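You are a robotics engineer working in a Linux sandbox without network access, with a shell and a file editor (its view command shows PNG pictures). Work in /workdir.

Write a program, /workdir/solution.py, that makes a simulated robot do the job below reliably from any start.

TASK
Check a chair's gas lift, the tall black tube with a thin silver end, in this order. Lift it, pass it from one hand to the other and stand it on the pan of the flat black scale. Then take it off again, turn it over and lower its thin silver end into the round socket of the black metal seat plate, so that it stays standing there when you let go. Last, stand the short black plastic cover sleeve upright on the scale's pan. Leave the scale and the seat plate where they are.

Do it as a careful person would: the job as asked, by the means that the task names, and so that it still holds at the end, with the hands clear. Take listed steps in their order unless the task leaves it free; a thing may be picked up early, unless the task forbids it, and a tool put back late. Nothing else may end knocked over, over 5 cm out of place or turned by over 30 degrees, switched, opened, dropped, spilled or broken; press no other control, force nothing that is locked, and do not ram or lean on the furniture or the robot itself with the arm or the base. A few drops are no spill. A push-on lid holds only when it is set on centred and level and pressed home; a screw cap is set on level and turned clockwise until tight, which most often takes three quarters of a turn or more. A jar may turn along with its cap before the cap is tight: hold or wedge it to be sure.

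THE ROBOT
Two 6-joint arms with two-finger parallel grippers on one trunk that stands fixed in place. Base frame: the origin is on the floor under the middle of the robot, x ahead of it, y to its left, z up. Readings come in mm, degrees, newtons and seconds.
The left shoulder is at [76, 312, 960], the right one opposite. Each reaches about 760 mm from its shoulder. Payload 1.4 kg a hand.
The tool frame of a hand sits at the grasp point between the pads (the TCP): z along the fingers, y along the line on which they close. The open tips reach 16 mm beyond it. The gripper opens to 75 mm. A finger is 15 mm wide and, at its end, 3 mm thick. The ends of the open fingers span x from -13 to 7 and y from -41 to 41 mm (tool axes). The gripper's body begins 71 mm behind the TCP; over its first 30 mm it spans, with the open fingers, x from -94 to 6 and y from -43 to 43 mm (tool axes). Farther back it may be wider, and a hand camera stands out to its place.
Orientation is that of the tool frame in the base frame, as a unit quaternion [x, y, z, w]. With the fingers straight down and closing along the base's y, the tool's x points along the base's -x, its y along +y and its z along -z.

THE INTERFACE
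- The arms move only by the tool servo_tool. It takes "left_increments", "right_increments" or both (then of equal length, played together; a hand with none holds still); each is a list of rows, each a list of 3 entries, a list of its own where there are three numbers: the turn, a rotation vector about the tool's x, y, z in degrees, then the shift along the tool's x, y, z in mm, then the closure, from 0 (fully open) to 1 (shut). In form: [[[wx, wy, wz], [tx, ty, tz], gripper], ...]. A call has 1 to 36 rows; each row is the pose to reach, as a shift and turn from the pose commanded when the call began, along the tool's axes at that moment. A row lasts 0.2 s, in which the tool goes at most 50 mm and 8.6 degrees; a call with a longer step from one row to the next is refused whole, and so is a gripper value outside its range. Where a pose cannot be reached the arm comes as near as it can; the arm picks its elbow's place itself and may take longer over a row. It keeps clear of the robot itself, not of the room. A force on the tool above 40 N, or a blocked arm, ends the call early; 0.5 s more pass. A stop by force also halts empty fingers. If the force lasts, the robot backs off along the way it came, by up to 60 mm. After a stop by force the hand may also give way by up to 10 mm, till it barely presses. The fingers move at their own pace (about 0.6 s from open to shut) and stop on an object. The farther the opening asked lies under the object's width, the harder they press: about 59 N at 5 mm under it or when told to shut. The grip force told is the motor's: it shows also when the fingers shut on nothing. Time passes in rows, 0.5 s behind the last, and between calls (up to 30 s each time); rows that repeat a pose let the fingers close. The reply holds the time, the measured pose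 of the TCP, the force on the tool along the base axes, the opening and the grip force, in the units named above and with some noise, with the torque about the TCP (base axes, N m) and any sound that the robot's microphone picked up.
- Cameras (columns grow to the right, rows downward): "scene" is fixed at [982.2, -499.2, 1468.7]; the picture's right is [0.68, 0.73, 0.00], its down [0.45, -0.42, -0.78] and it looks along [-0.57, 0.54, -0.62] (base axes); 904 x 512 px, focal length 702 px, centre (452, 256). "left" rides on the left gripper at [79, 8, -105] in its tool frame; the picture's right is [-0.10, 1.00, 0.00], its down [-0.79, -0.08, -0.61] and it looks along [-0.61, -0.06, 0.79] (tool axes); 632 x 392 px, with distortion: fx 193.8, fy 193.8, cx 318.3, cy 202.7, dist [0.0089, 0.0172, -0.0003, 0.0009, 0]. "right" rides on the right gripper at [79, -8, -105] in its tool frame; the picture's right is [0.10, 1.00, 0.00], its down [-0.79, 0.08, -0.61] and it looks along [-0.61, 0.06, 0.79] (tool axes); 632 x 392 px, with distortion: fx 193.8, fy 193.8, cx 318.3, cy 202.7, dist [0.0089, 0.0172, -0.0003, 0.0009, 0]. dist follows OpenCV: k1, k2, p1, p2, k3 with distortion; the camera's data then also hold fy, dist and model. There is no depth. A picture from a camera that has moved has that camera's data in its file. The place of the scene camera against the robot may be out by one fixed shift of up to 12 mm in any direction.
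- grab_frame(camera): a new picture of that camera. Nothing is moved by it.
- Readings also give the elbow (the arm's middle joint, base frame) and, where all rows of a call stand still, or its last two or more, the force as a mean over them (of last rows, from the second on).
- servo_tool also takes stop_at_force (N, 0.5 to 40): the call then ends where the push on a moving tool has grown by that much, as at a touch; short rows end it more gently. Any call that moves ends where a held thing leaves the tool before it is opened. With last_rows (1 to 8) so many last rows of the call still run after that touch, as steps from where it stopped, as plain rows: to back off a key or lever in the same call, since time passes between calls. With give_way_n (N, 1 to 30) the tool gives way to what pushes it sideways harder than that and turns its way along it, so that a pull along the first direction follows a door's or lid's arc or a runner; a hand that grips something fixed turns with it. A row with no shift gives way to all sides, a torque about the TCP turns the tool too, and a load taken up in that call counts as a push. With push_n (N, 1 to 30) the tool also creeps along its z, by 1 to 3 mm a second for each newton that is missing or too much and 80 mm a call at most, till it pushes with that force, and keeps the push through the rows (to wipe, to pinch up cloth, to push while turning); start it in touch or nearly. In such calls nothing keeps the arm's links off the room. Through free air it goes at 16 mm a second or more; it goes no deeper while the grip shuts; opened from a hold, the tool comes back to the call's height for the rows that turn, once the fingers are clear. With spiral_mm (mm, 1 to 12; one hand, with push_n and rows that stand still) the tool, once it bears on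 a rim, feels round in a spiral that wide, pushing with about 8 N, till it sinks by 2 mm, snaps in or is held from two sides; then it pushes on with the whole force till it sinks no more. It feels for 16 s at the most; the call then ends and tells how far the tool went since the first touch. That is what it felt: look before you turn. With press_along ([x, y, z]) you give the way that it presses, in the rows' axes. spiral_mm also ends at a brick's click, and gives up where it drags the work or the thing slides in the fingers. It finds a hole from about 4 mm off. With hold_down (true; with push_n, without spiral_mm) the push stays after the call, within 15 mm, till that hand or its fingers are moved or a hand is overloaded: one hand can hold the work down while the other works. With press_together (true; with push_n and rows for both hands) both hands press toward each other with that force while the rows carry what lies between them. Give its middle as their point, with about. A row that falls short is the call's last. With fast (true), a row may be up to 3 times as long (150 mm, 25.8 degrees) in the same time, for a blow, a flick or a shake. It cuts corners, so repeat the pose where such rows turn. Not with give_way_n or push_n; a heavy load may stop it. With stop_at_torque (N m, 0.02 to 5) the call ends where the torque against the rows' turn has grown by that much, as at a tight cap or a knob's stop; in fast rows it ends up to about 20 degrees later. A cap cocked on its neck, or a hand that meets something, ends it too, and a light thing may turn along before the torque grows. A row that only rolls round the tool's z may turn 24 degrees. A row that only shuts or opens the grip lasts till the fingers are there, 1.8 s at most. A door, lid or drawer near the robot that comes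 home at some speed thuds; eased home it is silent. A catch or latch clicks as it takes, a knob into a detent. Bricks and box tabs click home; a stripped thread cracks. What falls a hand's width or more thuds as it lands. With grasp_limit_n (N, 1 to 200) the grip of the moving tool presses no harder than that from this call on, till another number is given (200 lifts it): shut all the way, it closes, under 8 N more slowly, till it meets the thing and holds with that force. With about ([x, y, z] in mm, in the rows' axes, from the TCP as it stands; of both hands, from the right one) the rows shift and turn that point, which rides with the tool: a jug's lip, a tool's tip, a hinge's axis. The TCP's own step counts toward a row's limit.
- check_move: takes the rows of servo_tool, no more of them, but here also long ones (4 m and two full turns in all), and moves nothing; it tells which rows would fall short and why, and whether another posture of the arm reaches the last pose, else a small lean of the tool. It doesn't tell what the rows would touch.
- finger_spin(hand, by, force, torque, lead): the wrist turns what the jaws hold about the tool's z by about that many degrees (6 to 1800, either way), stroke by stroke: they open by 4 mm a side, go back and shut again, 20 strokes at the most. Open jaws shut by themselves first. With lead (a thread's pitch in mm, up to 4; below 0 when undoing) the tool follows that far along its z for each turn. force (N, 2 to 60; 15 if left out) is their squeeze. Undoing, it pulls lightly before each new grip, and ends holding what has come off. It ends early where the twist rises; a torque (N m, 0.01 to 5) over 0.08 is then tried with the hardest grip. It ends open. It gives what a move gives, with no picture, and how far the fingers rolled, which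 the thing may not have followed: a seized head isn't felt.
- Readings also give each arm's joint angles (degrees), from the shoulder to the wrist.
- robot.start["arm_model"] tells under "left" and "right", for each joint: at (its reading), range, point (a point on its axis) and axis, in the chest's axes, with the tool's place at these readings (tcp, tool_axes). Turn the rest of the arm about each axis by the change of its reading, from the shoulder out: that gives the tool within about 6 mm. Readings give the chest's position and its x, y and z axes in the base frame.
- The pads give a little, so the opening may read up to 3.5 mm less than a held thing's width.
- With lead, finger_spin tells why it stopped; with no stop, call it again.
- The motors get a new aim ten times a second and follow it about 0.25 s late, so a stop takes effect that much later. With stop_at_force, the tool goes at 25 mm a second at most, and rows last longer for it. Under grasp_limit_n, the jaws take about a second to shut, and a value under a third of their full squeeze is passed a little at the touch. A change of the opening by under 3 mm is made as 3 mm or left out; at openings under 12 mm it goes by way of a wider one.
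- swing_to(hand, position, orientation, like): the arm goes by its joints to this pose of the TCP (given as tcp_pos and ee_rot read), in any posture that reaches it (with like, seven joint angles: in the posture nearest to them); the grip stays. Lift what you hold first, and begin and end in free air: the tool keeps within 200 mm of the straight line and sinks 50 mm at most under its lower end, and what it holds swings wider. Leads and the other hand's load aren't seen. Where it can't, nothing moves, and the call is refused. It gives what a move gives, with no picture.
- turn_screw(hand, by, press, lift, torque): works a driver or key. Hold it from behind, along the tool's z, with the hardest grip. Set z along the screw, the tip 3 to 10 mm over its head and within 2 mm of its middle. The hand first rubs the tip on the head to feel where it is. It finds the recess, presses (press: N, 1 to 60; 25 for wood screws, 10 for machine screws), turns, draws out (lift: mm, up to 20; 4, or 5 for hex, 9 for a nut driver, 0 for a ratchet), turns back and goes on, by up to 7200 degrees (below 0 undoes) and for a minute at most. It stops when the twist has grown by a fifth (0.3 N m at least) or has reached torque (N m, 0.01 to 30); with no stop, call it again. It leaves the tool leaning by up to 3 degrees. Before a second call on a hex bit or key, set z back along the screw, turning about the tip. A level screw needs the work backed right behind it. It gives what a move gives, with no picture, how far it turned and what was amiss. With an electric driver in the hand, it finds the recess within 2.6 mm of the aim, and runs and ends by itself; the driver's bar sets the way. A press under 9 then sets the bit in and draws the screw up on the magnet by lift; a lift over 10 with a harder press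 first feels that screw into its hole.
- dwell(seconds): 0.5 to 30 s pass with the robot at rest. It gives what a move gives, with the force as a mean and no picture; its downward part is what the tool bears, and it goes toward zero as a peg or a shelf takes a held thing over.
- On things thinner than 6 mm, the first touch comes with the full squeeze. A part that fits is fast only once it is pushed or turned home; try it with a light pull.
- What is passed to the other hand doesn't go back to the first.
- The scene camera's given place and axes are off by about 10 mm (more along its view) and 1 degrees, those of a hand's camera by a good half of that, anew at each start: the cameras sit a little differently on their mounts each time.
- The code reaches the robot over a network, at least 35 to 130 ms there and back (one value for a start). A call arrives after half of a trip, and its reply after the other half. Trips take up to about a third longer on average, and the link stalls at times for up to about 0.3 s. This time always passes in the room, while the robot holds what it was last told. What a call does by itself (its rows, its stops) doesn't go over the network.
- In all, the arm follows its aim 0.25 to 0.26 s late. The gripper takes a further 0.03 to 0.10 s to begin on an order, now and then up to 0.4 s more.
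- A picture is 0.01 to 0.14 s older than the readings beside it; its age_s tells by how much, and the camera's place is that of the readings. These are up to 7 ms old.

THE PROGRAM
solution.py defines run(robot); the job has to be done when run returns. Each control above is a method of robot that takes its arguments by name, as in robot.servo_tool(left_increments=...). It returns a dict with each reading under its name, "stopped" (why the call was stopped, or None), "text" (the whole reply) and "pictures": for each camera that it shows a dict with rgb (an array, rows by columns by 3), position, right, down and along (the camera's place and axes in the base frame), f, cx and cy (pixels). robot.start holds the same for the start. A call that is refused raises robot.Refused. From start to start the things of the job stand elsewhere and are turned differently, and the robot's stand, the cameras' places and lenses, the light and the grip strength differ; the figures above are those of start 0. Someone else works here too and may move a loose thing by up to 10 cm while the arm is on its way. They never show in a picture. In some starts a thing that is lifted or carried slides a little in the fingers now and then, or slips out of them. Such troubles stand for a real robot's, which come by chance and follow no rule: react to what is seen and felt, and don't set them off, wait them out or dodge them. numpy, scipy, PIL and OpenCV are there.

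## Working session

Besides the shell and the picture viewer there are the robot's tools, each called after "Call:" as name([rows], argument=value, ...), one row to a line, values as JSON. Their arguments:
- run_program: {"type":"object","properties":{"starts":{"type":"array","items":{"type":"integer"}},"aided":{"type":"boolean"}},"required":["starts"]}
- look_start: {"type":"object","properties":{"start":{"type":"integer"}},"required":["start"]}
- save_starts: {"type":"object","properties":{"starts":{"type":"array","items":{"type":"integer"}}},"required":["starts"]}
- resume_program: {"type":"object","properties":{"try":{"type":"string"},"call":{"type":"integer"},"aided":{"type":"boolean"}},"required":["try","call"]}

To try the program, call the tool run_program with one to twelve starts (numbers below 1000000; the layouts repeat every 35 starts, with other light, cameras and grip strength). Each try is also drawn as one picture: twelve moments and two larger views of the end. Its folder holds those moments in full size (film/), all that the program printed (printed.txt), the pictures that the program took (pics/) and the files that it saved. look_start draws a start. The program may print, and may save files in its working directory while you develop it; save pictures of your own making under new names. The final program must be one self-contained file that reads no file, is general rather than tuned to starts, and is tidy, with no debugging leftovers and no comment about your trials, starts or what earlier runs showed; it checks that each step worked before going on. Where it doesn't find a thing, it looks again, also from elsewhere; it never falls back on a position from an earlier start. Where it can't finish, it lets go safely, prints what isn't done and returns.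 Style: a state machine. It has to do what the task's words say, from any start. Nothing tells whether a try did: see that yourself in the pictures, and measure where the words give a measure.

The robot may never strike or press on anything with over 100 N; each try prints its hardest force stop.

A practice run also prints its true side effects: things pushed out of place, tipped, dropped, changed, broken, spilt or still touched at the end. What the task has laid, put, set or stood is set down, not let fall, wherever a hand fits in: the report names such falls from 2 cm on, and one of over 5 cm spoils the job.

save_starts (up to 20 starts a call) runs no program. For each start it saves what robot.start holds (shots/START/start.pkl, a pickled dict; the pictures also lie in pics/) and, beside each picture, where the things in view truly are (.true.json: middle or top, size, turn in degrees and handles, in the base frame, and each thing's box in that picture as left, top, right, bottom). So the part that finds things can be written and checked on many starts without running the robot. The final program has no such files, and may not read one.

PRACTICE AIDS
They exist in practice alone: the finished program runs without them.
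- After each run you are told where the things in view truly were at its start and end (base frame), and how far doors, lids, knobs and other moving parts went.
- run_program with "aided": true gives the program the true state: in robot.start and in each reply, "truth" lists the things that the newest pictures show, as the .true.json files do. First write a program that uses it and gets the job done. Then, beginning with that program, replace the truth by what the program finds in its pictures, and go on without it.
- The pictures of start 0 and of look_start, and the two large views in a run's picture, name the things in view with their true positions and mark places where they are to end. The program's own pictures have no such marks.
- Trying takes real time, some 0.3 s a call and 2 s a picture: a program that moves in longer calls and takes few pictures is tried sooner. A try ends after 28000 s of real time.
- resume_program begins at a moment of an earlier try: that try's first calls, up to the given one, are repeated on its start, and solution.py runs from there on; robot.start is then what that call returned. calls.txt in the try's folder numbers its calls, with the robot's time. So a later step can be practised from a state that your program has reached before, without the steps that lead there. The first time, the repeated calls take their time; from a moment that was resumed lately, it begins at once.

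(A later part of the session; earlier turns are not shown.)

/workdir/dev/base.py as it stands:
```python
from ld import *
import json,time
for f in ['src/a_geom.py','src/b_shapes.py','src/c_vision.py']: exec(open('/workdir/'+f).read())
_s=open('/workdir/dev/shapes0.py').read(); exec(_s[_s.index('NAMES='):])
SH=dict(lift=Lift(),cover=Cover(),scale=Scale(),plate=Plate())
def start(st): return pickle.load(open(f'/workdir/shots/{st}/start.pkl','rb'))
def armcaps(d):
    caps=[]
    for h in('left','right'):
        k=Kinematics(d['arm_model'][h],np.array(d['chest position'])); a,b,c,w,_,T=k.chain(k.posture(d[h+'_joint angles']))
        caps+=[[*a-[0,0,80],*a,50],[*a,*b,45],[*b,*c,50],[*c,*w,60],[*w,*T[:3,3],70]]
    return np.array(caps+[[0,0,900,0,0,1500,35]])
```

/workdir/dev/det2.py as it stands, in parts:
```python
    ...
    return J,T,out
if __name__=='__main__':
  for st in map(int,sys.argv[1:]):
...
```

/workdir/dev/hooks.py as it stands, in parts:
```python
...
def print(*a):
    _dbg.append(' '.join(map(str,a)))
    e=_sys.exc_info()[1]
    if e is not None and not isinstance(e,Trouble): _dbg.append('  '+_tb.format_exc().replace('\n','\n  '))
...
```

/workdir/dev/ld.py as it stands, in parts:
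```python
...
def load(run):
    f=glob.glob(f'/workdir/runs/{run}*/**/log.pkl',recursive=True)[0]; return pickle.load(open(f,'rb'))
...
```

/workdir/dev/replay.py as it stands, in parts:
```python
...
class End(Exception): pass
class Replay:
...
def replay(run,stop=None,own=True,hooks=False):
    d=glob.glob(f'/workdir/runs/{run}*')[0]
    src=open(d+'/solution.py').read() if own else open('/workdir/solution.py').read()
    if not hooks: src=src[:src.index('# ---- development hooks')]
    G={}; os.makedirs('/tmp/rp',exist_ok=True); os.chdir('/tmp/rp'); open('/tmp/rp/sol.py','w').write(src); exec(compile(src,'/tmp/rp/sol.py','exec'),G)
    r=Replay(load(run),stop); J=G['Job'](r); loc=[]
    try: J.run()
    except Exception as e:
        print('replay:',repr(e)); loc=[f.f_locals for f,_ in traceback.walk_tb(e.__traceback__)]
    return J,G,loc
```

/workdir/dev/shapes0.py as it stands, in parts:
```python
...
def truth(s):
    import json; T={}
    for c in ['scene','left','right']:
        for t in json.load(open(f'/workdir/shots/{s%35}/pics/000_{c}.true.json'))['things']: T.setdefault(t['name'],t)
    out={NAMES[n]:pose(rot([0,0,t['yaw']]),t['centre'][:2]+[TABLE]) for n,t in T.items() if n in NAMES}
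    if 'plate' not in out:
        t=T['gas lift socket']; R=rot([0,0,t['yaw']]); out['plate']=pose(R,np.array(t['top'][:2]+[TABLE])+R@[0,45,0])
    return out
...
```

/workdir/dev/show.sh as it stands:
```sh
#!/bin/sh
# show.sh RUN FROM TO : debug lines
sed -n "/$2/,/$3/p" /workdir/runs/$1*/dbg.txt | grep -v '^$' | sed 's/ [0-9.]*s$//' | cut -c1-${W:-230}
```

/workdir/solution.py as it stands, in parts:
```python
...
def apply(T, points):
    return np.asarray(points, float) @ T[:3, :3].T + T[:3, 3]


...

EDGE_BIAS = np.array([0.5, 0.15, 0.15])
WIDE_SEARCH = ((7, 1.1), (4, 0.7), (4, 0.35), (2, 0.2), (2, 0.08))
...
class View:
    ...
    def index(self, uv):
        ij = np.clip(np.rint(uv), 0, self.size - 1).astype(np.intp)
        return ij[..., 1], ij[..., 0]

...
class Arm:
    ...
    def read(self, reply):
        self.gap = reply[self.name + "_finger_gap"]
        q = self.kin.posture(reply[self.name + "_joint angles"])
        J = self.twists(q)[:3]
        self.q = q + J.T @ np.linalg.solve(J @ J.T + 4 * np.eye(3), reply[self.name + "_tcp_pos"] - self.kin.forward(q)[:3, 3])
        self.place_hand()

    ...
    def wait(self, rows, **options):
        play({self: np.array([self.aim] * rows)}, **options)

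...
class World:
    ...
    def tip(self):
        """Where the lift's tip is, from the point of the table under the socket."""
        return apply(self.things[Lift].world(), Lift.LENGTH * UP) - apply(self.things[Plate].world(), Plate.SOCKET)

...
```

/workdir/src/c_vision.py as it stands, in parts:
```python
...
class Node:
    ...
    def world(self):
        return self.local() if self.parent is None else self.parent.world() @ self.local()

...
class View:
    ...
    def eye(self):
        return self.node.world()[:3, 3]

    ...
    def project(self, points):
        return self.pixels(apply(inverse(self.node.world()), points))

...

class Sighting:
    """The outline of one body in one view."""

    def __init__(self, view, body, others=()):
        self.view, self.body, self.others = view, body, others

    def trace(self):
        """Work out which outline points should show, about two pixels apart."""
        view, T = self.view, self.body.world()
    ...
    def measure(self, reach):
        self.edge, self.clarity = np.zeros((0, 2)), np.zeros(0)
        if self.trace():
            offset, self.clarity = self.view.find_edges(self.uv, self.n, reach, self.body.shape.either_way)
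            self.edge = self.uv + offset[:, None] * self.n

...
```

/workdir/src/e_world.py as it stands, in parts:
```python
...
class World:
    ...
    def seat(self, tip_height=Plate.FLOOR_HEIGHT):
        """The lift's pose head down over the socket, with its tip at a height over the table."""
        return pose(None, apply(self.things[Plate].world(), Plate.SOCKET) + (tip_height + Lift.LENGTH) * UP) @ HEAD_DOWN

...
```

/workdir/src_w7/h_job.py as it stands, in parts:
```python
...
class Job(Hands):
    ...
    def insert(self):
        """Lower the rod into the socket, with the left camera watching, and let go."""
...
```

View /tmp/a.png

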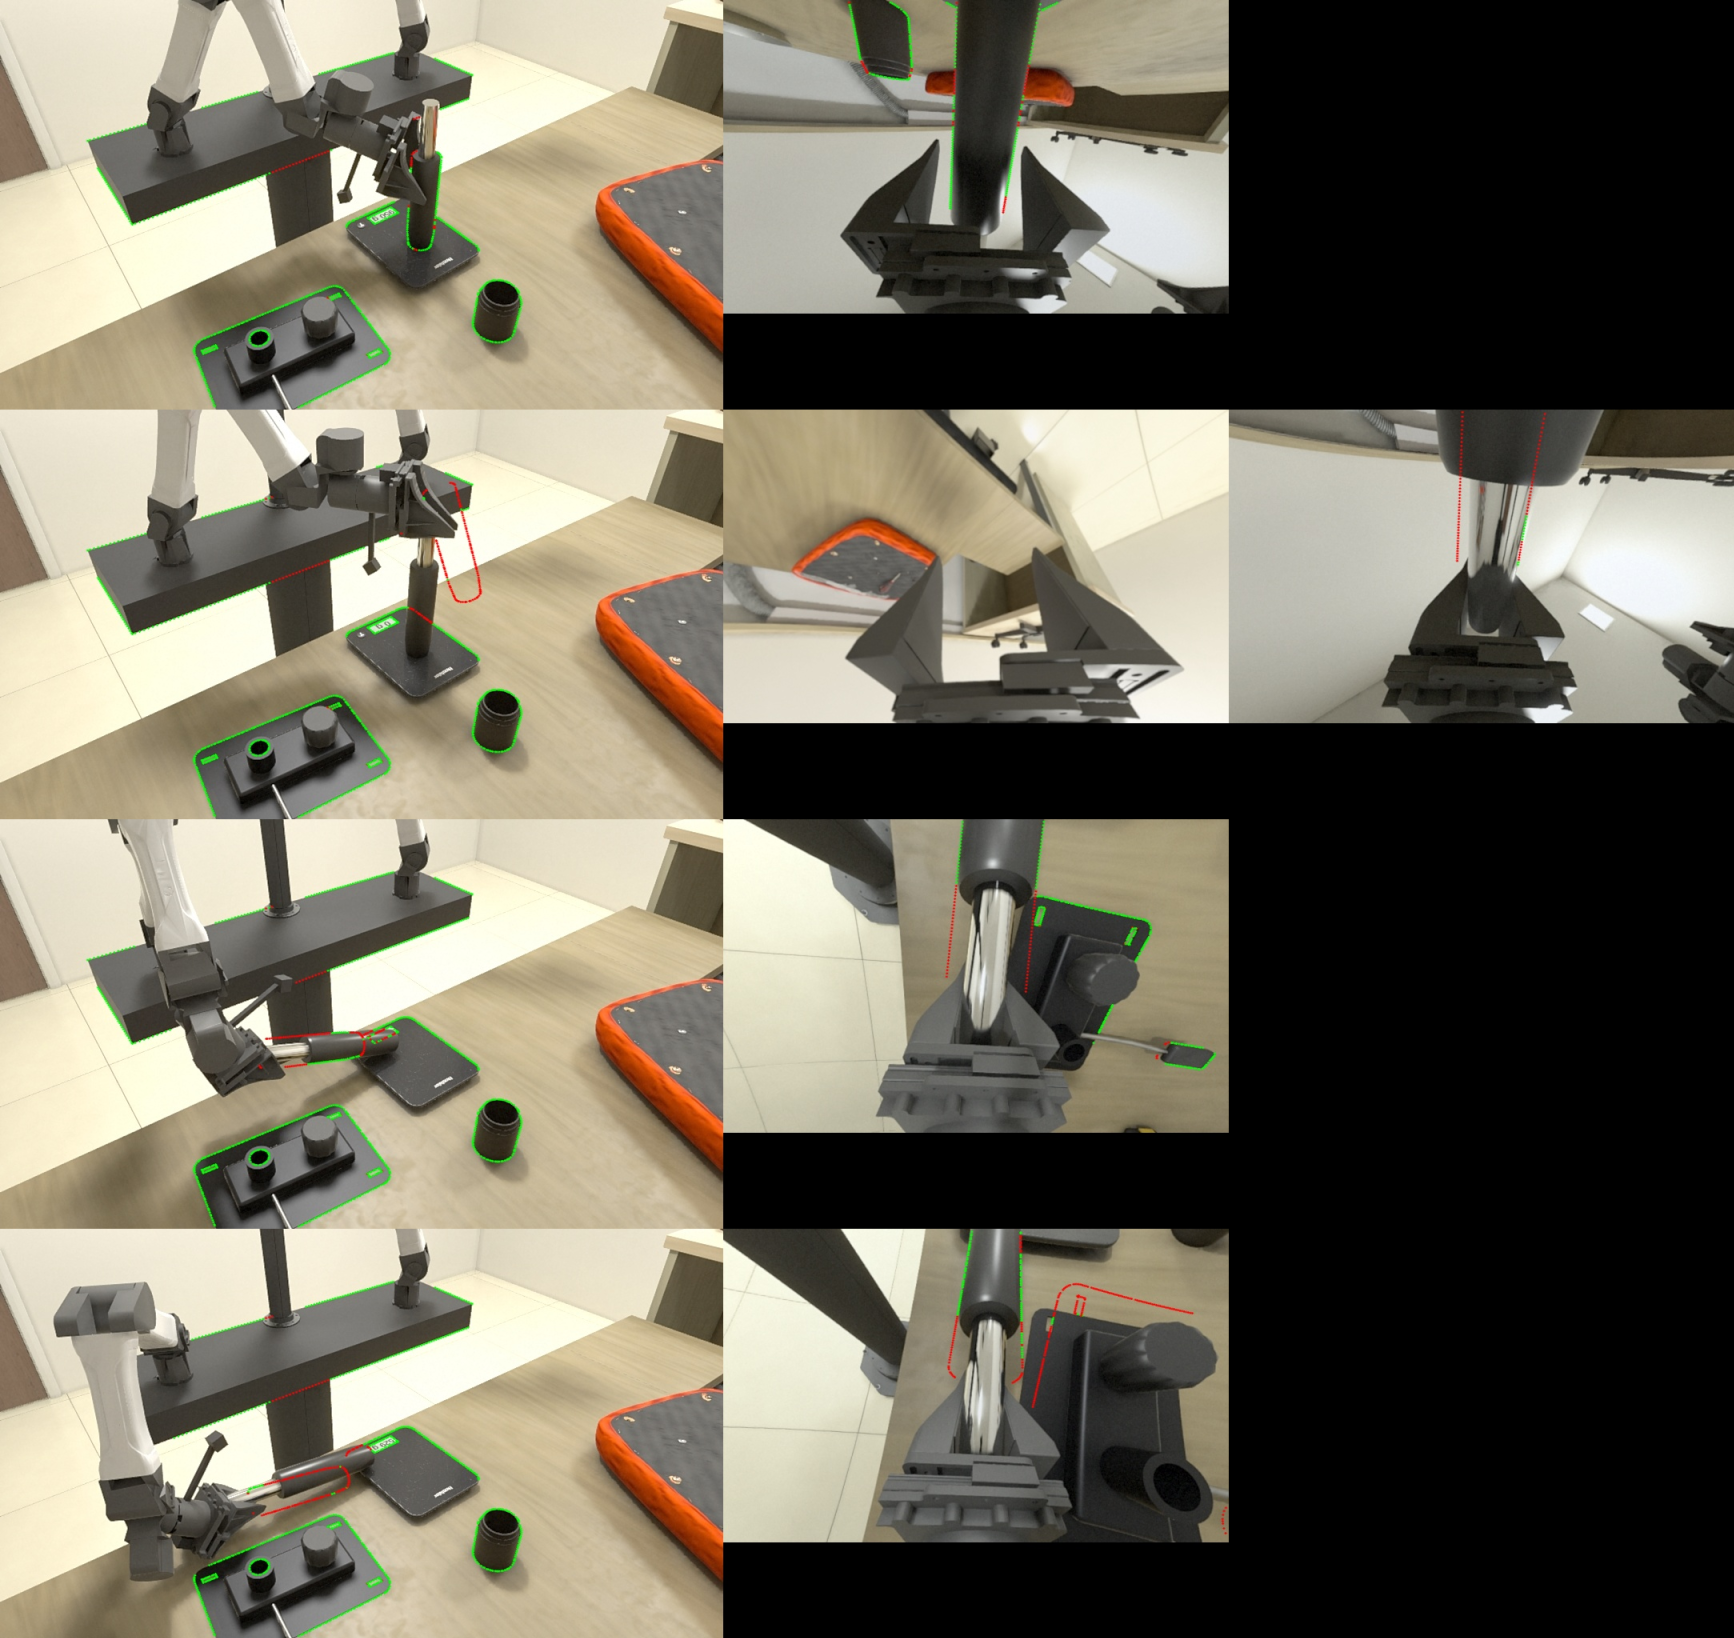

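```bash
cd /workdir; python3 - <<'EOF'
import pickle,glob,os
for d in sorted(glob.glob('runs/0*')):
    if not os.path.exists(d+'/log.pkl'): continue
    try: L=pickle.load(open(d+'/log.pkl','rb'))
    except Exception as e: continue
    for i,e in enumerate(L):
        st=e[2].get('stopped') if isinstance(e[2],dict) else None
        if st and 'left the tool' in st:
            h='right' if 'right hand' in st else 'left'
            j=max(k for k in range(i) if h+'_finger_gap' in L[k][2])
            def tr(k):
                for t in L[k][2].get('truth',[]):
                    if t['name']=='gas lift': return t['centre'],t['tilt']
            nxt=[k for k in range(i+1,min(i+6,len(L))) if tr(k)]
            print(d[5:],i,h,st[:18],'gap',L[j][2][h+'_finger_gap'],e[2][h+'_finger_gap'],'tcp',L[j][2][h+'_tcp_pos'],e[2][h+'_tcp_pos'],tr(j),tr(nxt[-1]) if nxt else None)
print(len(glob.glob('runs/0*')))
EOF
grep -h "^Trouble" runs/01[5-9]*/dbg.txt runs/02*/dbg.txt | cut -c1-90 | sort | uniq -c | sort -rn
```

```text
006_start11 114 left stopped in row 5 ( gap 26.5 0.0 tcp [467.9, 216.8, 1058.2] [448.7, 187.6, 1101.0] ([461.0, 238.0, 972.0], 8) ([439.0, 227.0, 860.0], 0)
009_start3 20 left stopped in row 6 ( gap 27.2 0.0 tcp [369.0, 245.3, 948.2] [396.7, 241.1, 1064.0] ([360.0, 246.0, 860.0], 0) None
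010_start11 29 left stopped in row 7 ( gap 26.9 0.0 tcp [423.0, 216.3, 951.2] [449.7, 209.7, 1058.6] ([411.0, 218.0, 860.0], 0) ([410.0, 219.0, 860.0], 0)
010_start3 27 left stopped in row 6 ( gap 27.5 0.0 tcp [367.0, 244.1, 947.7] [396.4, 238.4, 1044.6] ([360.0, 245.0, 860.0], 0) ([357.0, 245.0, 860.0], 0)
012_start11 29 left stopped in row 6 ( gap 26.5 0.0 tcp [424.7, 217.4, 953.4] [452.3, 211.3, 1050.6] ([411.0, 218.0, 860.0], 0) ([412.0, 221.0, 860.0], 0)
017_start0 112 right stopped in row 9 ( gap 49.3 0.0 tcp [477.5, -549.1, 746.2] [487.9, -564.5, 831.6] ([461.0, -572.0, 741.0], 90) ([452.0, -566.0, 740.0], 90)
017_start11 118 right stopped in row 7 ( gap 49.8 0.0 tcp [497.9, -503.1, 745.2] [516.6, -504.5, 826.6] ([508.0, -476.0, 740.0], 90) ([530.0, -485.0, 740.0], 90)
017_start11 213 right stopped in row 8 ( gap 65.9 48.9 tcp [713.7, -65.3, 768.6] [717.4, -63.8, 817.0] ([415.0, -256.0, 890.0], 180) ([415.0, -256.0, 890.0], 180)
017_start2 114 right stopped in row 5 ( gap 49.3 0.0 tcp [464.9, -535.9, 794.1] [494.0, -531.4, 860.1] ([448.0, -563.0, 784.0], 90) ([457.0, -561.0, 740.0], 90)
017_start2 183 right stopped in row 8 ( gap 49.1 0.0 tcp [474.8, -533.4, 747.5] [487.8, -549.4, 834.2] ([457.0, -561.0, 740.0], 90) ([453.0, -558.0, 740.0], 90)
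017_start9 115 right stopped in row 6 ( gap 49.2 0.0 tcp [473.6, -547.4, 744.8] [482.1, -562.8, 822.4] ([462.0, -565.0, 740.0], 90) ([461.0, -566.0, 740.0], 90)
018_start0 112 right stopped in row 9 ( gap 49.3 0.0 tcp [477.5, -549.1, 746.2] [487.9, -564.5, 831.6] ([461.0, -572.0, 741.0], 90) ([452.0, -566.0, 740.0], 90)
019_start0 112 right stopped in row 9 ( gap 49.3 0.0 tcp [477.5, -549.1, 746.2] [487.9, -564.5, 831.6] ([461.0, -572.0, 741.0], 90) ([452.0, -566.0, 740.0], 90)
020_start51 87 right stopped in row 35  gap 49.7 0.0 tcp [662.8, -238.2, 964.8] [493.1, -544.6, 817.5] ([670.0, -252.0, 969.0], 51) ([489.0, -573.0, 740.0], 90)
024_start59 80 right stopped in row 6 ( gap 49.2 23.8 tcp [451.3, 4.2, 887.6] [471.1, 17.6, 1019.4] ([462.0, 0.0, 878.0], 0) ([457.0, -1.0, 879.0], 1)
61
     39 Trouble in take_cover: no hand reaches the cover sleeve
     26 Trouble in pass_over: the hands find no place to meet
     15 Trouble in take_lift: no hand reaches the gas lift
      7 Trouble in recover: the cover sleeve has been moved
      6 Trouble in take_cover: the left fingers didn't close on the cover sleeve
      3 Trouble in take_lift: stopped in row 9 (right hand): the held thing left the tool; the com
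      2 Trouble in take_lift: stopped in row 6 (right hand): the held thing left the tool; the com
      2 Trouble in take_cover: the cover sleeve has been moved
      2 Trouble in fetch_cover: the left arm can't go straight on
      1 Trouble in unseat: the seat plate has been moved
      1 Trouble in take_lift: stopped in row 8 (right hand): the held thing left the tool; the com
      1 Trouble in take_lift: stopped in row 7 (right hand): the held thing left the tool; the com
      1 Trouble in take_cover: the left hand is held up
      1 Trouble in take_cover: stopped in row 9 (right hand): the arm was blocked (hand on somethi
      1 Trouble in take_cover: stopped in row 8 (right hand): the held thing left the tool; the co
      1 Trouble in recover: the cover sleeve has left the fingers
      1 Trouble in lay_down: the seat plate has been moved
      1 Trouble in lay_down: stopped in row 35 (right hand): the held thing left the tool; the com
      1 Trouble in insert: stopped in row 5 (right hand): the held thing left the tool; the comman
```

```bash
cd /workdir; cat dev/pre.py | head -60; cat dev/exp6.py; W=200 sh dev/show.sh 024_start61 'STATE insert' 'STATE take_cover' | head -75 | cut -c1-175
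```

```text
# ---- resume helper: answers the first _N calls from a log
class _Pre:
    def __init__(s,robot): s._r=robot; s.start=_log[0][2]; s.Refused=robot.Refused; s.i=0
    def __getattr__(s,name):
        def g(**k):
            s.i+=1
            if s.i<=_N: assert _log[s.i][0]==name; return _log[s.i][2]
            return getattr(s._r,name)(**k)
        return g
class _Done(BaseException): pass
_run=run
def run(robot):
    try: _run(_Pre(robot))
    except _Done: pass
_fc,_tc=Job.fetch_cover,Job.take_cover
_un=[False]
def fetch_cover(s): return _fc(s) if _un[0] else s.insert
def take_cover(s):
    if _un[0]: return _tc(s)
    _un[0]=True; return s.unseat
Job.fetch_cover,Job.take_cover=fetch_cover,take_cover
STATE insert 117 t 195.5
  119 go r 3 [-18, -25, 54, -1, 37, -14] [0.3 -1.7 2.3][-0.2 -0.5 -0.3]
  121 go l 1 [-33, 41, -34, 52, -58, 55] [1.6 0.2 -1.7][-0.1 -0.2 0.4]
  L124 srl se:91/-/84 sc:96/-/- ga:66/80/93 co:98/95/- | [394.8 -310.0 976.2] t178.3 err [-1.2 3.0 -0.8] 178 s113 dip-21 dep-7 tip [9.0 5.1 116.3]
  L129 slr se:91/86/- sc:96/-/91 ga:40/92/87 co:98/-/94 | [388.8 -311.4 925.9] t179.9 err [-0.2 2.6 -0.1] 180 s113 dip-21 dep-9 tip [0.2 0.5 66.0]
  L133 slr se:90/87/- sc:96/-/92 ga:46/92/88 co:98/-/95 | [388.4 -312.2 927.7] t179.8 err [-0.6 1.8 -0.3] 180 s113 dip-21 dep-9 tip [-0.2 -0.7 67.7]
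  L138 slr se:91/87/- sc:96/-/94 ga:47/93/87 co:98/-/94 | [389.0 -312.5 928.4] t179.8 err [0.0 2.5 0.4] 180 s113 dip-21 dep-9 tip [0.5 -1.0 68.4]
  L142 slr se:91/88/- sc:95/-/91 ga:64/93/81 co:98/-/94 | [395.2 -311.8 922.1] t178.1 err [0.2 3.2 0.1] 178 s114 dip-20 dep-10 tip [10.8 -1.2 62.2]
  L146 slr se:91/87/- sc:95/-/89 ga:56/92/84 co:98/-/93 | [387.1 -312.6 926.7] t179.8 err [0.1 2.4 -0.3] 180 s114 dip-20 dep-9 tip [-1.4 -0.4 66.7]
  L151 slr se:90/91/- sc:95/-/85 ga:43/92/82 co:98/-/93 | [387.8 -311.3 926.7] t179.8 err [-0.2 2.7 -0.3] 180 s114 dip-20 dep-10 tip [-1.3 1.2 66.7]
  L155 slr se:91/92/- sc:95/-/91 ga:47/93/78 co:98/-/93 | [393.9 -311.5 922.1] t178.2 err [-0.1 3.5 0.1] 178 s114 dip-20 dep-10 tip [9.4 -0.4 62.1]
  L159 slr se:90/92/- sc:95/-/86 ga:50/93/83 co:98/-/94 | [387.2 -313.2 925.8] t179.8 err [0.2 2.8 -0.2] 180 s114 dip-20 dep-9 tip [-2.3 -1.1 65.8]
  L163 slr se:90/91/- sc:95/-/91 ga:44/93/85 co:98/-/93 | [388.5 -312.4 927.8] t179.9 err [-0.5 2.6 -0.2] 180 s114 dip-20 dep-9 tip [-0.3 -0.5 67.8]
  L167 slr se:90/92/- sc:95/-/87 ga:45/93/76 co:98/-/93 | [391.8 -310.0 922.0] t179.3 err [-0.2 4.0 0.0] 179 s114 dip-17 dep-9 tip [1.2 1.7 62.0]
  L171 slr se:90/91/- sc:95/-/86 ga:35/93/79 co:98/-/92 | [389.0 -311.1 926.4] t179.8 err [-0.0 2.9 0.4] 179 s114 dip-17 dep-9 tip [-0.3 0.7 66.4]
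  L175 slr se:90/88/- sc:95/-/76 ga:73/94/86 co:98/-/92 | [392.1 -308.8 921.9] t179.4 err [0.1 3.2 -0.1] 179 s114 dip-15 dep-9 tip [2.0 2.4 61.9]
  L179 slr se:90/89/- sc:95/-/- ga:47/95/82 co:98/-/93 | [387.1 -312.7 927.9] t179.6 err [0.1 3.3 -0.1] 179 s114 dip-15 dep-9 tip [-2.5 0.3 67.9]
  L183 slr se:91/89/- sc:95/-/- ga:40/95/82 co:98/-/92 | [392.7 -313.5 922.1] t178.3 err [-0.3 3.5 0.1] 179 s114 dip-14 dep-9 tip [7.8 -2.7 62.2]
  L187 slr se:90/89/- sc:96/-/- ga:52/95/86 co:98/-/93 | [389.3 -313.2 926.1] t180.0 err [-0.7 2.8 0.1] 180 s114 dip-14 dep-8 tip [0.5 -1.2 66.1]
  L191 slr se:90/87/- sc:96/-/- ga:41/95/84 co:98/-/92 | [394.7 -313.2 921.7] t178.2 err [-0.3 3.8 -0.3] 178 s114 dip-13 dep-9 tip [9.6 -3.2 61.8]
  L195 slr se:90/89/- sc:96/-/- ga:45/95/86 co:98/-/93 | [387.0 -311.4 926.4] t179.6 err [0.0 3.6 -0.6] 179 s113 dip-13 dep-8 tip [-3.0 0.7 66.4]
  L199 slr se:91/88/- sc:96/-/- ga:37/95/87 co:98/-/94 | [388.0 -309.8 925.9] t179.9 err [0.0 3.2 -0.1] 180 s113 dip-13 dep-8 tip [-0.9 2.0 65.9]
  L203 slr se:91/88/- sc:96/-/- ga:64/94/88 co:98/-/93 | [393.1 -309.6 921.7] t177.9 err [0.1 3.4 -0.3] 178 s113 dip-13 dep-8 tip [8.8 0.6 61.8]
  L207 slr se:90/87/- sc:96/-/- ga:46/94/89 co:98/-/92 | [387.3 -314.4 926.9] t179.8 err [-0.7 3.6 -0.1] 180 s113 dip-13 dep-8 tip [-2.0 -2.3 66.9]
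  L211 slr se:90/88/- sc:96/-/- ga:49/95/89 co:98/-/92 | [387.1 -313.0 926.3] t179.6 err [0.1 3.0 -0.7] 180 s113 dip-13 dep-8 tip [-2.4 -0.1 66.3]
  L215 slr se:90/89/- sc:96/-/- ga:56/95/90 co:98/-/93 | [388.2 -314.6 927.4] t179.9 err [-0.8 3.4 -0.6] 180 s113 dip-13 dep-8 tip [-0.6 -2.8 67.4]
  L219 slr se:90/89/- sc:96/-/- ga:53/95/88 co:98/-/93 | [387.6 -313.9 928.4] t180.0 err [-0.4 3.1 -0.6] 180 s113 dip-13 dep-8 tip [-1.4 -1.7 68.4]
  L223 slr se:90/87/- sc:96/-/- ga:49/94/88 co:98/-/93 | [392.2 -314.5 921.8] t178.0 err [0.2 3.5 -0.2] 178 s113 dip-13 dep-8 tip [7.8 -4.2 61.9]
  L227 slr se:90/87/- sc:96/-/- ga:40/94/89 co:98/-/93 | [389.8 -312.1 927.0] t180.0 err [-0.2 2.9 -0.0] 180 s113 dip-12 dep-8 tip [0.7 0.1 67.0]
  L231 slr se:91/89/- sc:96/-/- ga:40/94/89 co:98/-/93 | [389.8 -310.6 926.2] t180.0 err [-0.2 3.4 -0.8] 180 s113 dip-12 dep-8 tip [0.7 1.6 66.2]
  L235 slr se:90/89/- sc:96/-/- ga:38/93/89 co:98/-/93 | [389.8 -311.3 926.2] t179.9 err [-0.2 2.7 -0.8] 180 s113 dip-12 dep-8 tip [0.4 0.9 66.2]
  L239 slr se:90/89/- sc:96/-/- ga:38/93/88 co:98/-/93 | [390.5 -311.7 926.1] t179.9 err [-0.5 3.3 0.1] 180 s113 dip-12 dep-8 tip [1.0 0.4 66.1]
  L243 slr se:90/88/- sc:96/-/- ga:75/92/86 co:98/-/92 | [393.6 -310.6 921.8] t179.1 err [-0.4 2.4 -0.2] 179 s113 dip-10 dep-7 tip [3.8 -0.5 61.8]
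  L247 slr se:90/88/- sc:96/-/- ga:52/93/84 co:98/-/91 | [386.3 -311.5 927.4] t179.7 err [-0.7 2.5 0.4] 179 s113 dip-10 dep-7 tip [-3.5 0.3 67.4]
  L251 slr se:90/88/- sc:96/-/- ga:62/93/86 co:98/-/93 | [385.9 -311.1 927.0] t179.8 err [-0.1 2.9 0.0] 180 s113 dip-10 dep-7 tip [-2.7 0.7 67.0]
  L255 slr se:90/91/- sc:96/-/- ga:42/93/86 co:98/-/91 | [390.9 -311.2 921.9] t178.1 err [-0.1 2.8 -0.1] 178 s113 dip-10 dep-7 tip [6.5 -0.6 61.9]
  L259 slr se:90/90/- sc:96/-/- ga:45/91/84 co:98/-/90 | [389.3 -313.9 927.5] t179.8 err [-0.7 3.1 -0.5] 180 s113 dip-10 dep-7 tip [0.2 -1.1 67.5]
  L263 slr se:90/88/- sc:96/-/- ga:49/90/85 co:98/-/89 | [389.6 -314.4 927.0] t179.6 err [-0.4 3.6 -0.0] 180 s113 dip-10 dep-7 tip [-0.1 -1.4 67.0]
  L267 slr se:91/88/- sc:96/-/- ga:43/89/83 co:98/-/87 | [394.1 -315.0 921.9] t178.3 err [0.1 3.0 -0.1] 178 s113 dip-9 dep-7 tip [9.0 -4.1 62.0]
  L271 slr se:91/87/- sc:96/-/- ga:36/92/84 co:98/-/90 | [389.1 -309.7 926.5] t179.8 err [0.1 3.3 -0.5] 180 s113 dip-9 dep-7 tip [-0.4 2.7 66.5]
  L275 slr se:90/89/- sc:96/-/- ga:30/91/87 co:98/-/89 | [390.4 -309.0 911.2] t179.6 err [0.4 4.0 -0.8] 180 s113 dip-9 dep-7 tip [0.5 2.8 51.2]
  276 line r [0.3 1.8 2.8][0.1 -0.6 0.7] tip [2.2 2.2 30.9]
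  L281 slr se:91/87/- sc:96/-/- ga:28/87/87 co:98/-/90 | [389.5 -307.9 890.2] t179.6 err [0.5 4.1 0.2] 180 s113 dip-8 dep-8 tip [1.0 3.4 30.2]
  282 grip r 0.0 75.0
  283 line r [0.1 -1.0 -0.3][-0.4 0.1 -0.1]
  L285 sr se:91/- sc:96/- ga:44/90 co:98/92 | [387.8 -309.9 891.0] t179.2 err [-1.2 2.1 1.0] 180 tip [0.8 1.2 31.0]
STATE unseat 285 t 477.1
  hold right -12.5 [-2.0 -0.0 112.0] dip -18
  287 go l 1 [42, -15, 0, 85, 0, 0] [-0.7 -1.0 0.8][-0.5 0.1 -0.3]
  288 go r 1 [-37, -25, 68, -2, 59, -32] [-0.6 -0.4 -1.3][0.2 -0.3 -0.1]
  L290 sr se:91/68 sc:96/96 ga:48/92 co:98/90 | [388.3 -310.4 891.0] t179.7 err [-0.7 1.6 1.0] 180 tip [0.7 1.6 31.0]
  291 line r [1.1 -0.2 0.1][-0.0 0.2 -0.1]
  L293 sr se:91/66 sc:96/93 ga:45/87 co:98/92 | [388.0 -310.5 891.0] t179.5 err [-1.0 1.5 1.0] 180 tip [0.8 1.6 31.0]
  294 line r [-1.2 0.4 -2.0][0.3 0.4 0.1]
  L296 sr se:91/- sc:95/99 ga:41/89 co:98/89 | [388.3 -310.3 891.0] t179.6 err [-0.7 1.7 1.0] 180 tip [0.9 1.8 31.0]
  297 grip r 1.0 49.6
  299 line r [-1.5 0.3 -1.2][-0.1 -0.0 -0.1] tip [0.3 2.2 81.0]
  L301 sr se:91/- sc:96/98 ga:52/84 co:98/93 | [385.4 -309.0 939.9] t177.7 err [-1.6 2.0 0.9] 180 s113 dip-20 dep-2 tip [3.0 4.4 80.0]
STATE fetch_cover 301 t 509.0
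  hold left -10.3 [-10.0 0.0 51.0] dip 26
  hold right -32.9 [-19.0 0.0 64.5] dip 18
STATE insert 301 t 509.0
  302 go r 2 [-19, -24, 54, -1, 38, -15] [-1.9 0.9 -3.5][0.6 0.9 -0.1]
  304 go l 1 [-34, 40, -32, 50, -58, 54] [0.8 -2.0 1.5][-0.2 -0.5 -0.2]
  L307 srl se:92/-/83 sc:96/-/- ga:39/86/93 co:98/94/- | [386.1 -310.6 965.9] t176.9 err [-0.9 2.4 -0.1] 177 s113 dip-18 dep-3 tip [-9.7 3.3 106.1]
  L312 slr se:91/86/- sc:96/-/84 ga:40/92/79 co:98/-/94 | [388.4 -311.9 927.2] t179.9 err [-0.6 3.1 0.2] 180 s113 dip-18 dep-4 tip [-0.0 0.8 67.2]
  L316 slr se:91/85/- sc:95/-/81 ga:48/91/81 co:98/-/93 | [388.0 -312.3 927.8] t179.7 err [0.0 3.7 -0.2] 180 s114 dip-18 dep-4 tip [0.7 0.5 67.8]
  L321 slr se:91/85/- sc:95/-/88 ga:46/92/80 co:98/-/94 | [387.0 -312.8 927.1] t179.6 err [0.0 3.2 0.1] 179 s114 dip-18 dep-4 tip [-2.0 0.2 67.1]
  L325 slr se:91/83/- sc:94/-/86 ga:35/92/78 co:98/-/93 | [393.1 -313.5 922.6] t178.7 err [0.1 3.5 0.6] 179 s115 dip-17 dep-4 tip [7.8 -2.3 62.7]
  L329 slr se:91/85/- sc:95/-/85 ga:50/92/78 co:98/-/93 | [387.2 -312.0 926.3] t179.9 err [0.2 3.0 0.3] 180 s115 dip-17 dep-4 tip [-0.9 0.3 66.3]
  L333 slr se:91/85/- sc:95/-/83 ga:38/92/75 co:98/-/92 | [392.2 -312.3 922.4] t178.3 err [0.2 2.7 0.4] 179 s115 dip-16 dep-4 tip [7.7 -1.6 62.5]
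  L337 slr se:90/85/- sc:95/-/- ga:53/92/77 co:98/-/93 | [387.5 -313.3 927.7] t180.0 err [-0.5 3.7 0.7] 180 s115 dip-16 dep-4 tip [-0.7 -0.7 67.7]
  L341 slr se:91/86/- sc:95/-/- ga:42/94/77 co:98/-/93 | [392.2 -313.6 922.6] t178.4 err [0.2 3.4 0.6] 179 s115 dip-15 dep-4 tip [7.7 -2.6 62.6]
  L345 slr se:90/87/- sc:95/-/- ga:44/94/77 co:98/-/92 | [388.0 -312.0 925.8] t179.6 err [0.0 3.0 -0.2] 179 s115 dip-15 dep-4 tip [-1.1 0.4 65.8]
  L349 slr se:91/88/- sc:95/-/- ga:47/93/77 co:98/-/93 | [388.2 -311.7 926.8] t179.9 err [0.2 3.3 -0.2] 180 s115 dip-15 dep-4 tip [0.2 0.8 66.8]
```

```bash
cd /workdir; python3 - <<'EOF'
import sys; sys.path.insert(0,'dev')
from replay import *
J,G,loc=replay('024_start61',134)
W=J.world
import pickle
def draw2(v,S,pt,half=60,z=6):
    c=v.project(pt[None])[0]; x0,y0=(c-[half,half*1.6]).astype(int)
    im=cv2.resize(cv2.warpAffine(np.ascontiguousarray(v.rgb),np.float32([[1,0,-x0],[0,1,-y0]]),(2*half,int(half*2.4))),None,fx=z,fy=z,interpolation=cv2.INTER_CUBIC)
    im=(255*(im/255.)**0.7).astype(np.uint8)
    for s in S:
        if s.view is v:
            s.measure(2)
            for p,e,cl in zip(s.uv,s.edge,s.clarity):
                ok=cl>.3 and np.linalg.norm(e-p)<1
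                cv2.circle(im,tuple(((p-[x0,y0]+.5)*z).astype(int).tolist()),2,(0,255,0) if ok else (255,0,0),-1)
    return im
pt=G['apply'](W.things[G['Lift']].world(),[0,0,230.])
S=list(W.sightings)+[G['Sighting'](v,G['Node'](W.things[G['Lift']].world(),shape=G['Rod']())) for v in W.views.values()]
cv2.imwrite('/tmp/a.png',np.hstack([draw2(v,S,pt,h,z) for v,h,z in zip(W.views.values(),(100,75,150),(3,4,2))])[...,::-1])
for v in W.views.values(): print(v.eye())
print(W.seat()[:3,3])
EOF
```

```text
replay: End('end at 134')
[ 996.58 -875.42 1624.28]
[484.01  35.21 983.62]
[ 274.53 -361.23  929.05]
[ 388.76 -311.98 1036.  ]
```

View /tmp/a.png

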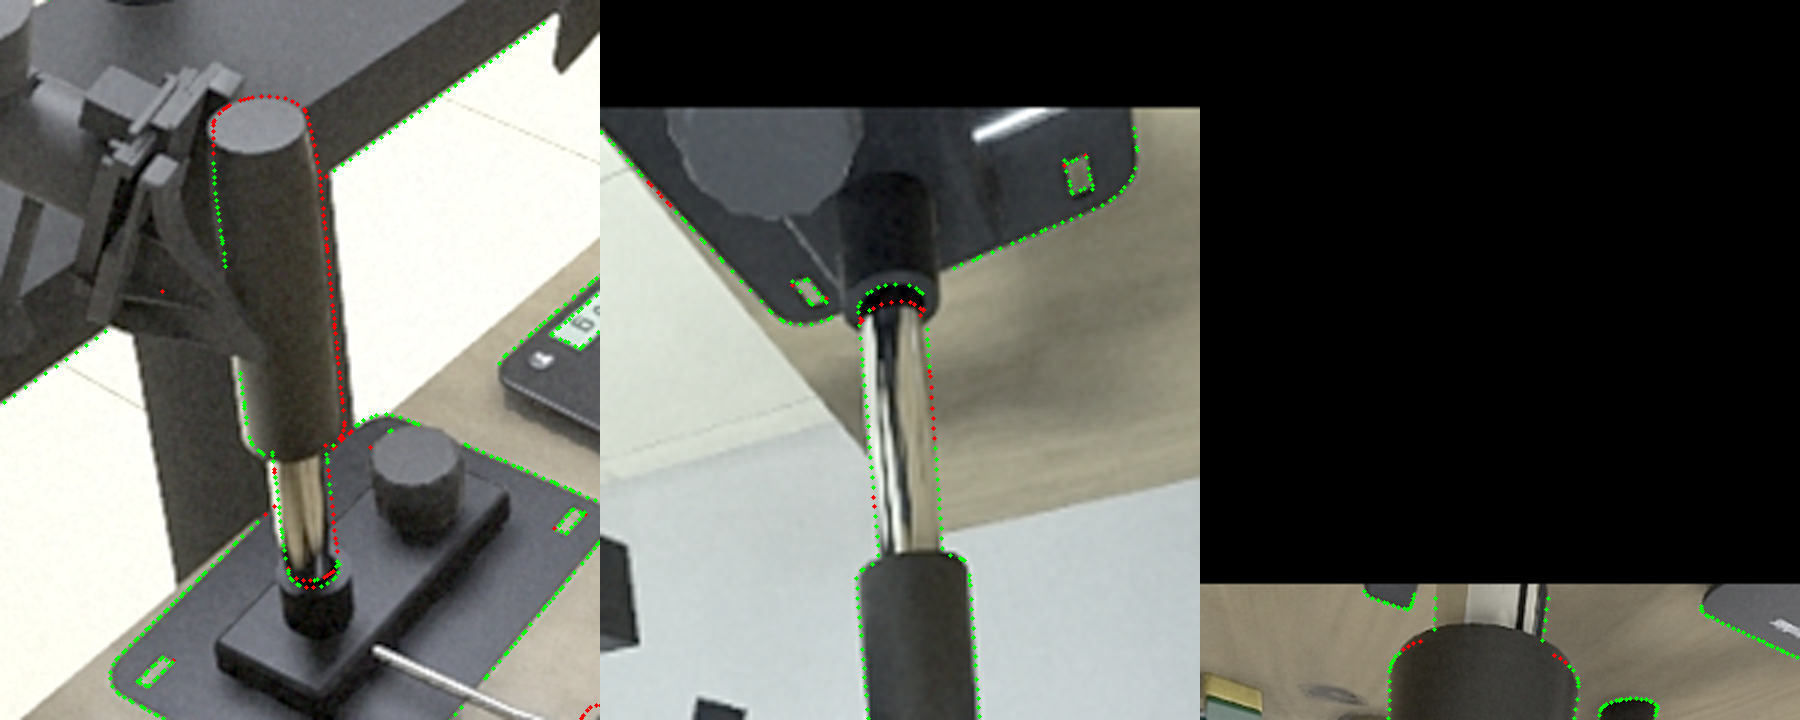

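```bash
cd /workdir; cat > dev/ins1.py <<'EOF'
"""what-if fits in the insert phase of recorded runs"""
from replay import *
import copy
def go(run,variants):
    d=glob.glob(f'/workdir/runs/{run}*')[0]; src=open(d+'/solution.py').read(); src=src[:src.index('# ---- development hooks')]
    G={}; exec(compile(src,'sol','exec'),G); r=Replay(load(run)); J=G['Job'](r); W=J.world; L=G['Lift']
    if run.startswith('024'): J.fetch_cover=lambda:J.insert
    class Stop(BaseException): pass
    ins=J.insert
    def insert():
        for name in variants:
            if os.fork()==0:
                out=[]; VAR[name](G,W)
                look=W.look
                def lk(*c):
                    o=look(*c); tr={t['name']:t for e in r.log[-len(c)-1:] for t in e[2].get('truth',[])}
                    if 62<W.tip()[2]<75 and 'gas lift' in tr:
                        sock=[t for e in r.all for t in e[2].get('truth',[]) if t['name']=='gas lift socket']
                        sock=tr.get('gas lift socket',sock[0])
                        out.append((apply(W.things[L].world(),[0,0,145])-tr['gas lift']['centre']-W.seat()[:3,3]+sock['top'])[:2])
                    if len(out)>=3 or W.tip()[2]<60: raise End('enough')
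                    return o
                W.look=lk
                try: ins()
                except BaseException as e: pass
                print(run,name,len(out),*(np.round(np.mean(out,0),2) if out else ['nan','nan']),flush=True); os._exit(0)
            os.wait()
        raise Stop
    J.insert=insert; insert.__name__='insert'
    import io,contextlib
    G['print']=lambda *a:None
    try: J.run()
    except Stop: pass
    except End as e: print(run,'END',e)
def rod(which):
    def f(G,W):
        ref=G['refine']
        def refine(S,nodes,*a):
            if W.scene in nodes:
                b=W.things[G['Lift']]; n=G['Node'](np.eye(4),parent=b,shape=G['Rod']())
                S=list(S)+[G['Sighting'](v,n,[o for o in W.things.values() if o is not b]) for k,v in W.views.items() if k in which]
            return ref(S,nodes,*a)
        G['refine']=refine
    return f
def bias(*v):
    def f(G,W): G['EDGE_BIAS']=np.array(v)
    return f
def both(*fs):
    def f(G,W):
        for x in fs: x(G,W)
    return f
VAR=dict(base=lambda G,W:None,rodall=rod(('scene','left','right')),rodscene=rod(('scene',)),b1=bias(1.0,.15,.15),b2=bias(1.5,.15,.15),b3=bias(1.0,.3,.3),rodb1=both(rod(('scene','left','right')),bias(1,.15,.15)))
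if __name__=='__main__':
    for run in sys.argv[2:]: go(run,sys.argv[1].split(','))
EOF
cd dev; ls ../runs | grep -E '^02[0-4]' | tr '\n' ' '; (ls ../runs | grep -E '^02[0-4]' | timeout 570 xargs -P 2 -n 1 python3 ins1.py base,rodall,rodscene,b1,b2,b3,rodb1 > /tmp/ins1.txt 2>&1); grep -c . /tmp/ins1.txt; grep -v ' [0-9] ' /tmp/ins1.txt | head
```

```text
020_start35 020_start36 020_start39 020_start40 020_start42 020_start43 020_start45 020_start47 020_start49 020_start51 020_start53 020_start54 021_start40 022_start44 022_start46 022_start70 022_start89 023_start46 023_start48 023_start70 023_start89 024_start55 024_start57 024_start58 024_start59 024_start60 024_start61 024_start63 110
```

```bash
cd /workdir/dev; cat > insum.py <<'EOF'
import sys,numpy as np,collections
D=collections.defaultdict(dict)
for f in sys.argv[1:]:
  for l in open(f):
    p=l.split()
    if len(p)==5: D[p[0]][p[1]]=np.array([float(p[3]),float(p[4])])
V=list(dict.fromkeys(k for r in D.values() for k in r)); print(' '*12,*[f'{v:>11}' for v in V])
for r,x in sorted(D.items()): print(f'{r:12}',*[f'{x[v][0]:5.1f},{x[v][1]:5.1f}' if v in x else ' '*11 for v in V])
ok=[x for x in D.values() if all(v in x and np.isfinite(x[v]).all() for v in V)]
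print('rms'+' '*9,*[f'{np.sqrt(np.mean([x[v]@x[v] for x in ok])):11.2f}' for v in V])
print('mean'+' '*8,*['%5.1f,%5.1f'%tuple(np.mean([x[v] for x in ok],0)) for v in V])
EOF
python3 insum.py /tmp/ins1.txt
(ls ../runs | grep -E '^02[0-4]' | grep -v -f <(cut -d' ' -f1 /tmp/ins1.txt | sort | uniq -c | awk '$1==7{print $2}') | grep -v start58 | timeout 560 xargs -P 2 -n 1 python3 ins1.py base,rodall,rodscene,b1,b2,b3,rodb1 > /tmp/ins2.txt 2>&1); python3 insum.py /tmp/ins1.txt /tmp/ins2.txt | tail -16
```

```text
                    base      rodall    rodscene          b1          b2          b3       rodb1
020_start35   -0.8,  0.2  -0.4, -0.2  -0.8,  0.0  -0.8,  0.1  -0.8,  0.2  -1.1,  0.3  -0.6,  0.0
020_start36   -0.0, -0.1   nan,  nan  -0.6, -0.3   0.0, -0.1   0.2, -0.1   nan,  nan   nan,  nan
020_start39    0.0,  0.4  -0.1,  0.6  -0.1,  0.6  -0.0,  0.4  -0.1,  0.4  -0.2,  0.4   nan,  nan
020_start40    0.4,  1.0   0.1,  0.7   0.4,  1.2   0.4,  1.2   0.4,  1.2   0.4,  1.2   0.3,  1.0
020_start42    0.5, -0.2   nan,  nan   nan,  nan   0.5, -0.1   nan,  nan   nan,  nan   nan,  nan
020_start43   -0.5, -0.3   0.1, -0.3  -0.4, -0.1  -0.2, -0.4  -0.4, -0.4  -0.3, -0.4  -0.4, -0.2
020_start45   -0.4,  1.3  -0.5,  1.3  -0.5,  1.4  -0.4,  1.3  -0.4,  1.3  -0.4,  1.4  -0.5,  1.2
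020_start47    0.3, -0.1   0.7, -0.1   0.6, -0.2   0.4, -0.1   0.5, -0.1   0.6,  0.1   0.8, -0.1
020_start49   -0.1,  0.8  -0.3,  0.7  -0.2,  0.4  -0.1,  0.9  -0.1,  0.9   nan,  nan  -0.2,  0.3
020_start51    0.3, -0.3   0.4, -0.2   nan,  nan   0.3, -0.3   0.3, -0.3   nan,  nan   0.4, -0.2
020_start53   -0.0, -1.2  -0.0, -0.8  -0.2, -1.0   0.1, -1.1   0.1, -1.0  -0.0, -0.8   0.2, -0.5
020_start54   -1.3,  0.9   nan,  nan   nan,  nan   nan,  nan   nan,  nan   nan,  nan   nan,  nan
021_start40    0.4,  1.0   0.1,  0.7   0.4,  1.2   0.4,  1.2   0.4,  1.2   0.4,  1.2   0.3,  1.0
022_start44   -0.1,  0.8  -0.2,  0.6  -0.2,  0.7  -0.2,  0.9  -0.2,  0.9  -0.2,  1.2  -0.2,  0.7
022_start89   -0.0, -0.4   0.1, -0.7   0.0, -0.6   0.1, -0.5  -0.1, -0.1  -0.3,  0.0   0.1, -0.5
023_start46   -0.6,  0.1  -0.7,  0.1  -0.4,  0.0  -0.6,  0.1  -0.3,  0.1                        
rms                 0.93        0.76        0.97        0.96        0.96        1.03        0.82
mean          -0.1,  0.2   0.0,  0.1  -0.1,  0.3  -0.0,  0.3  -0.1,  0.4  -0.1,  0.5   0.0,  0.3
020_start54   -1.3,  0.9   nan,  nan   nan,  nan   nan,  nan   nan,  nan   nan,  nan   nan,  nan
021_start40    0.4,  1.0   0.1,  0.7   0.4,  1.2   0.4,  1.2   0.4,  1.2   0.4,  1.2   0.3,  1.0
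022_start44   -0.1,  0.8  -0.2,  0.6  -0.2,  0.7  -0.2,  0.9  -0.2,  0.9  -0.2,  1.2  -0.2,  0.7
022_start89   -0.0, -0.4   0.1, -0.7   0.0, -0.6   0.1, -0.5  -0.1, -0.1  -0.3,  0.0   0.1, -0.5
023_start46   -0.6,  0.1  -0.7,  0.1  -0.4,  0.0  -0.6,  0.1  -0.3,  0.1  -0.8,  0.3  -0.8,  0.1
023_start48   -0.5,  0.9  -0.1,  0.6   nan,  nan  -0.6,  0.8  -0.5,  1.1  -0.5,  1.5   nan,  nan
023_start70   -1.7,  1.2  -1.6,  1.6  -1.7,  1.4  -1.8,  1.3  -1.8,  1.3  -1.7,  1.3  -1.6,  1.3
023_start89   -0.1, -0.5  -0.2, -0.4  -0.2, -0.5  -0.1, -0.9   0.0, -0.6  -0.0, -0.7  -0.3, -0.1
024_start55   -1.4,  0.1  -1.2,  0.1  -1.3,  0.0  -1.4,  0.1  -1.4,  0.1  -1.4,  0.1  -1.2,  0.1
024_start57   -0.2,  1.0  -0.3,  0.6  -0.2,  1.2  -0.2,  1.1  -0.2,  1.1  -0.2,  1.3  -0.3,  1.0
024_start59   -1.8,  0.0  -2.0, -0.1  -1.4, -0.3  -1.6, -0.1  -1.6, -0.1  -1.7, -0.0   nan,  nan
024_start60    1.1,  0.1   0.7,  0.2   0.8,  0.8   1.1,  0.3   1.1,  0.3   1.1,  0.3   0.7,  0.3
024_start61    0.9,  2.3   0.3,  1.9   nan,  nan   1.0,  2.5   0.8,  2.2   0.9,  2.0   nan,  nan
024_start63    0.3, -0.1   0.8, -0.4   0.6, -0.3   0.3, -0.1   0.4, -0.2   0.2, -0.1   0.8, -0.4
rms                 1.04        0.94        1.07        1.09        1.07        1.13        0.96
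mean          -0.2,  0.3  -0.2,  0.2  -0.2,  0.3  -0.2,  0.3  -0.2,  0.3  -0.2,  0.4  -0.2,  0.3
```

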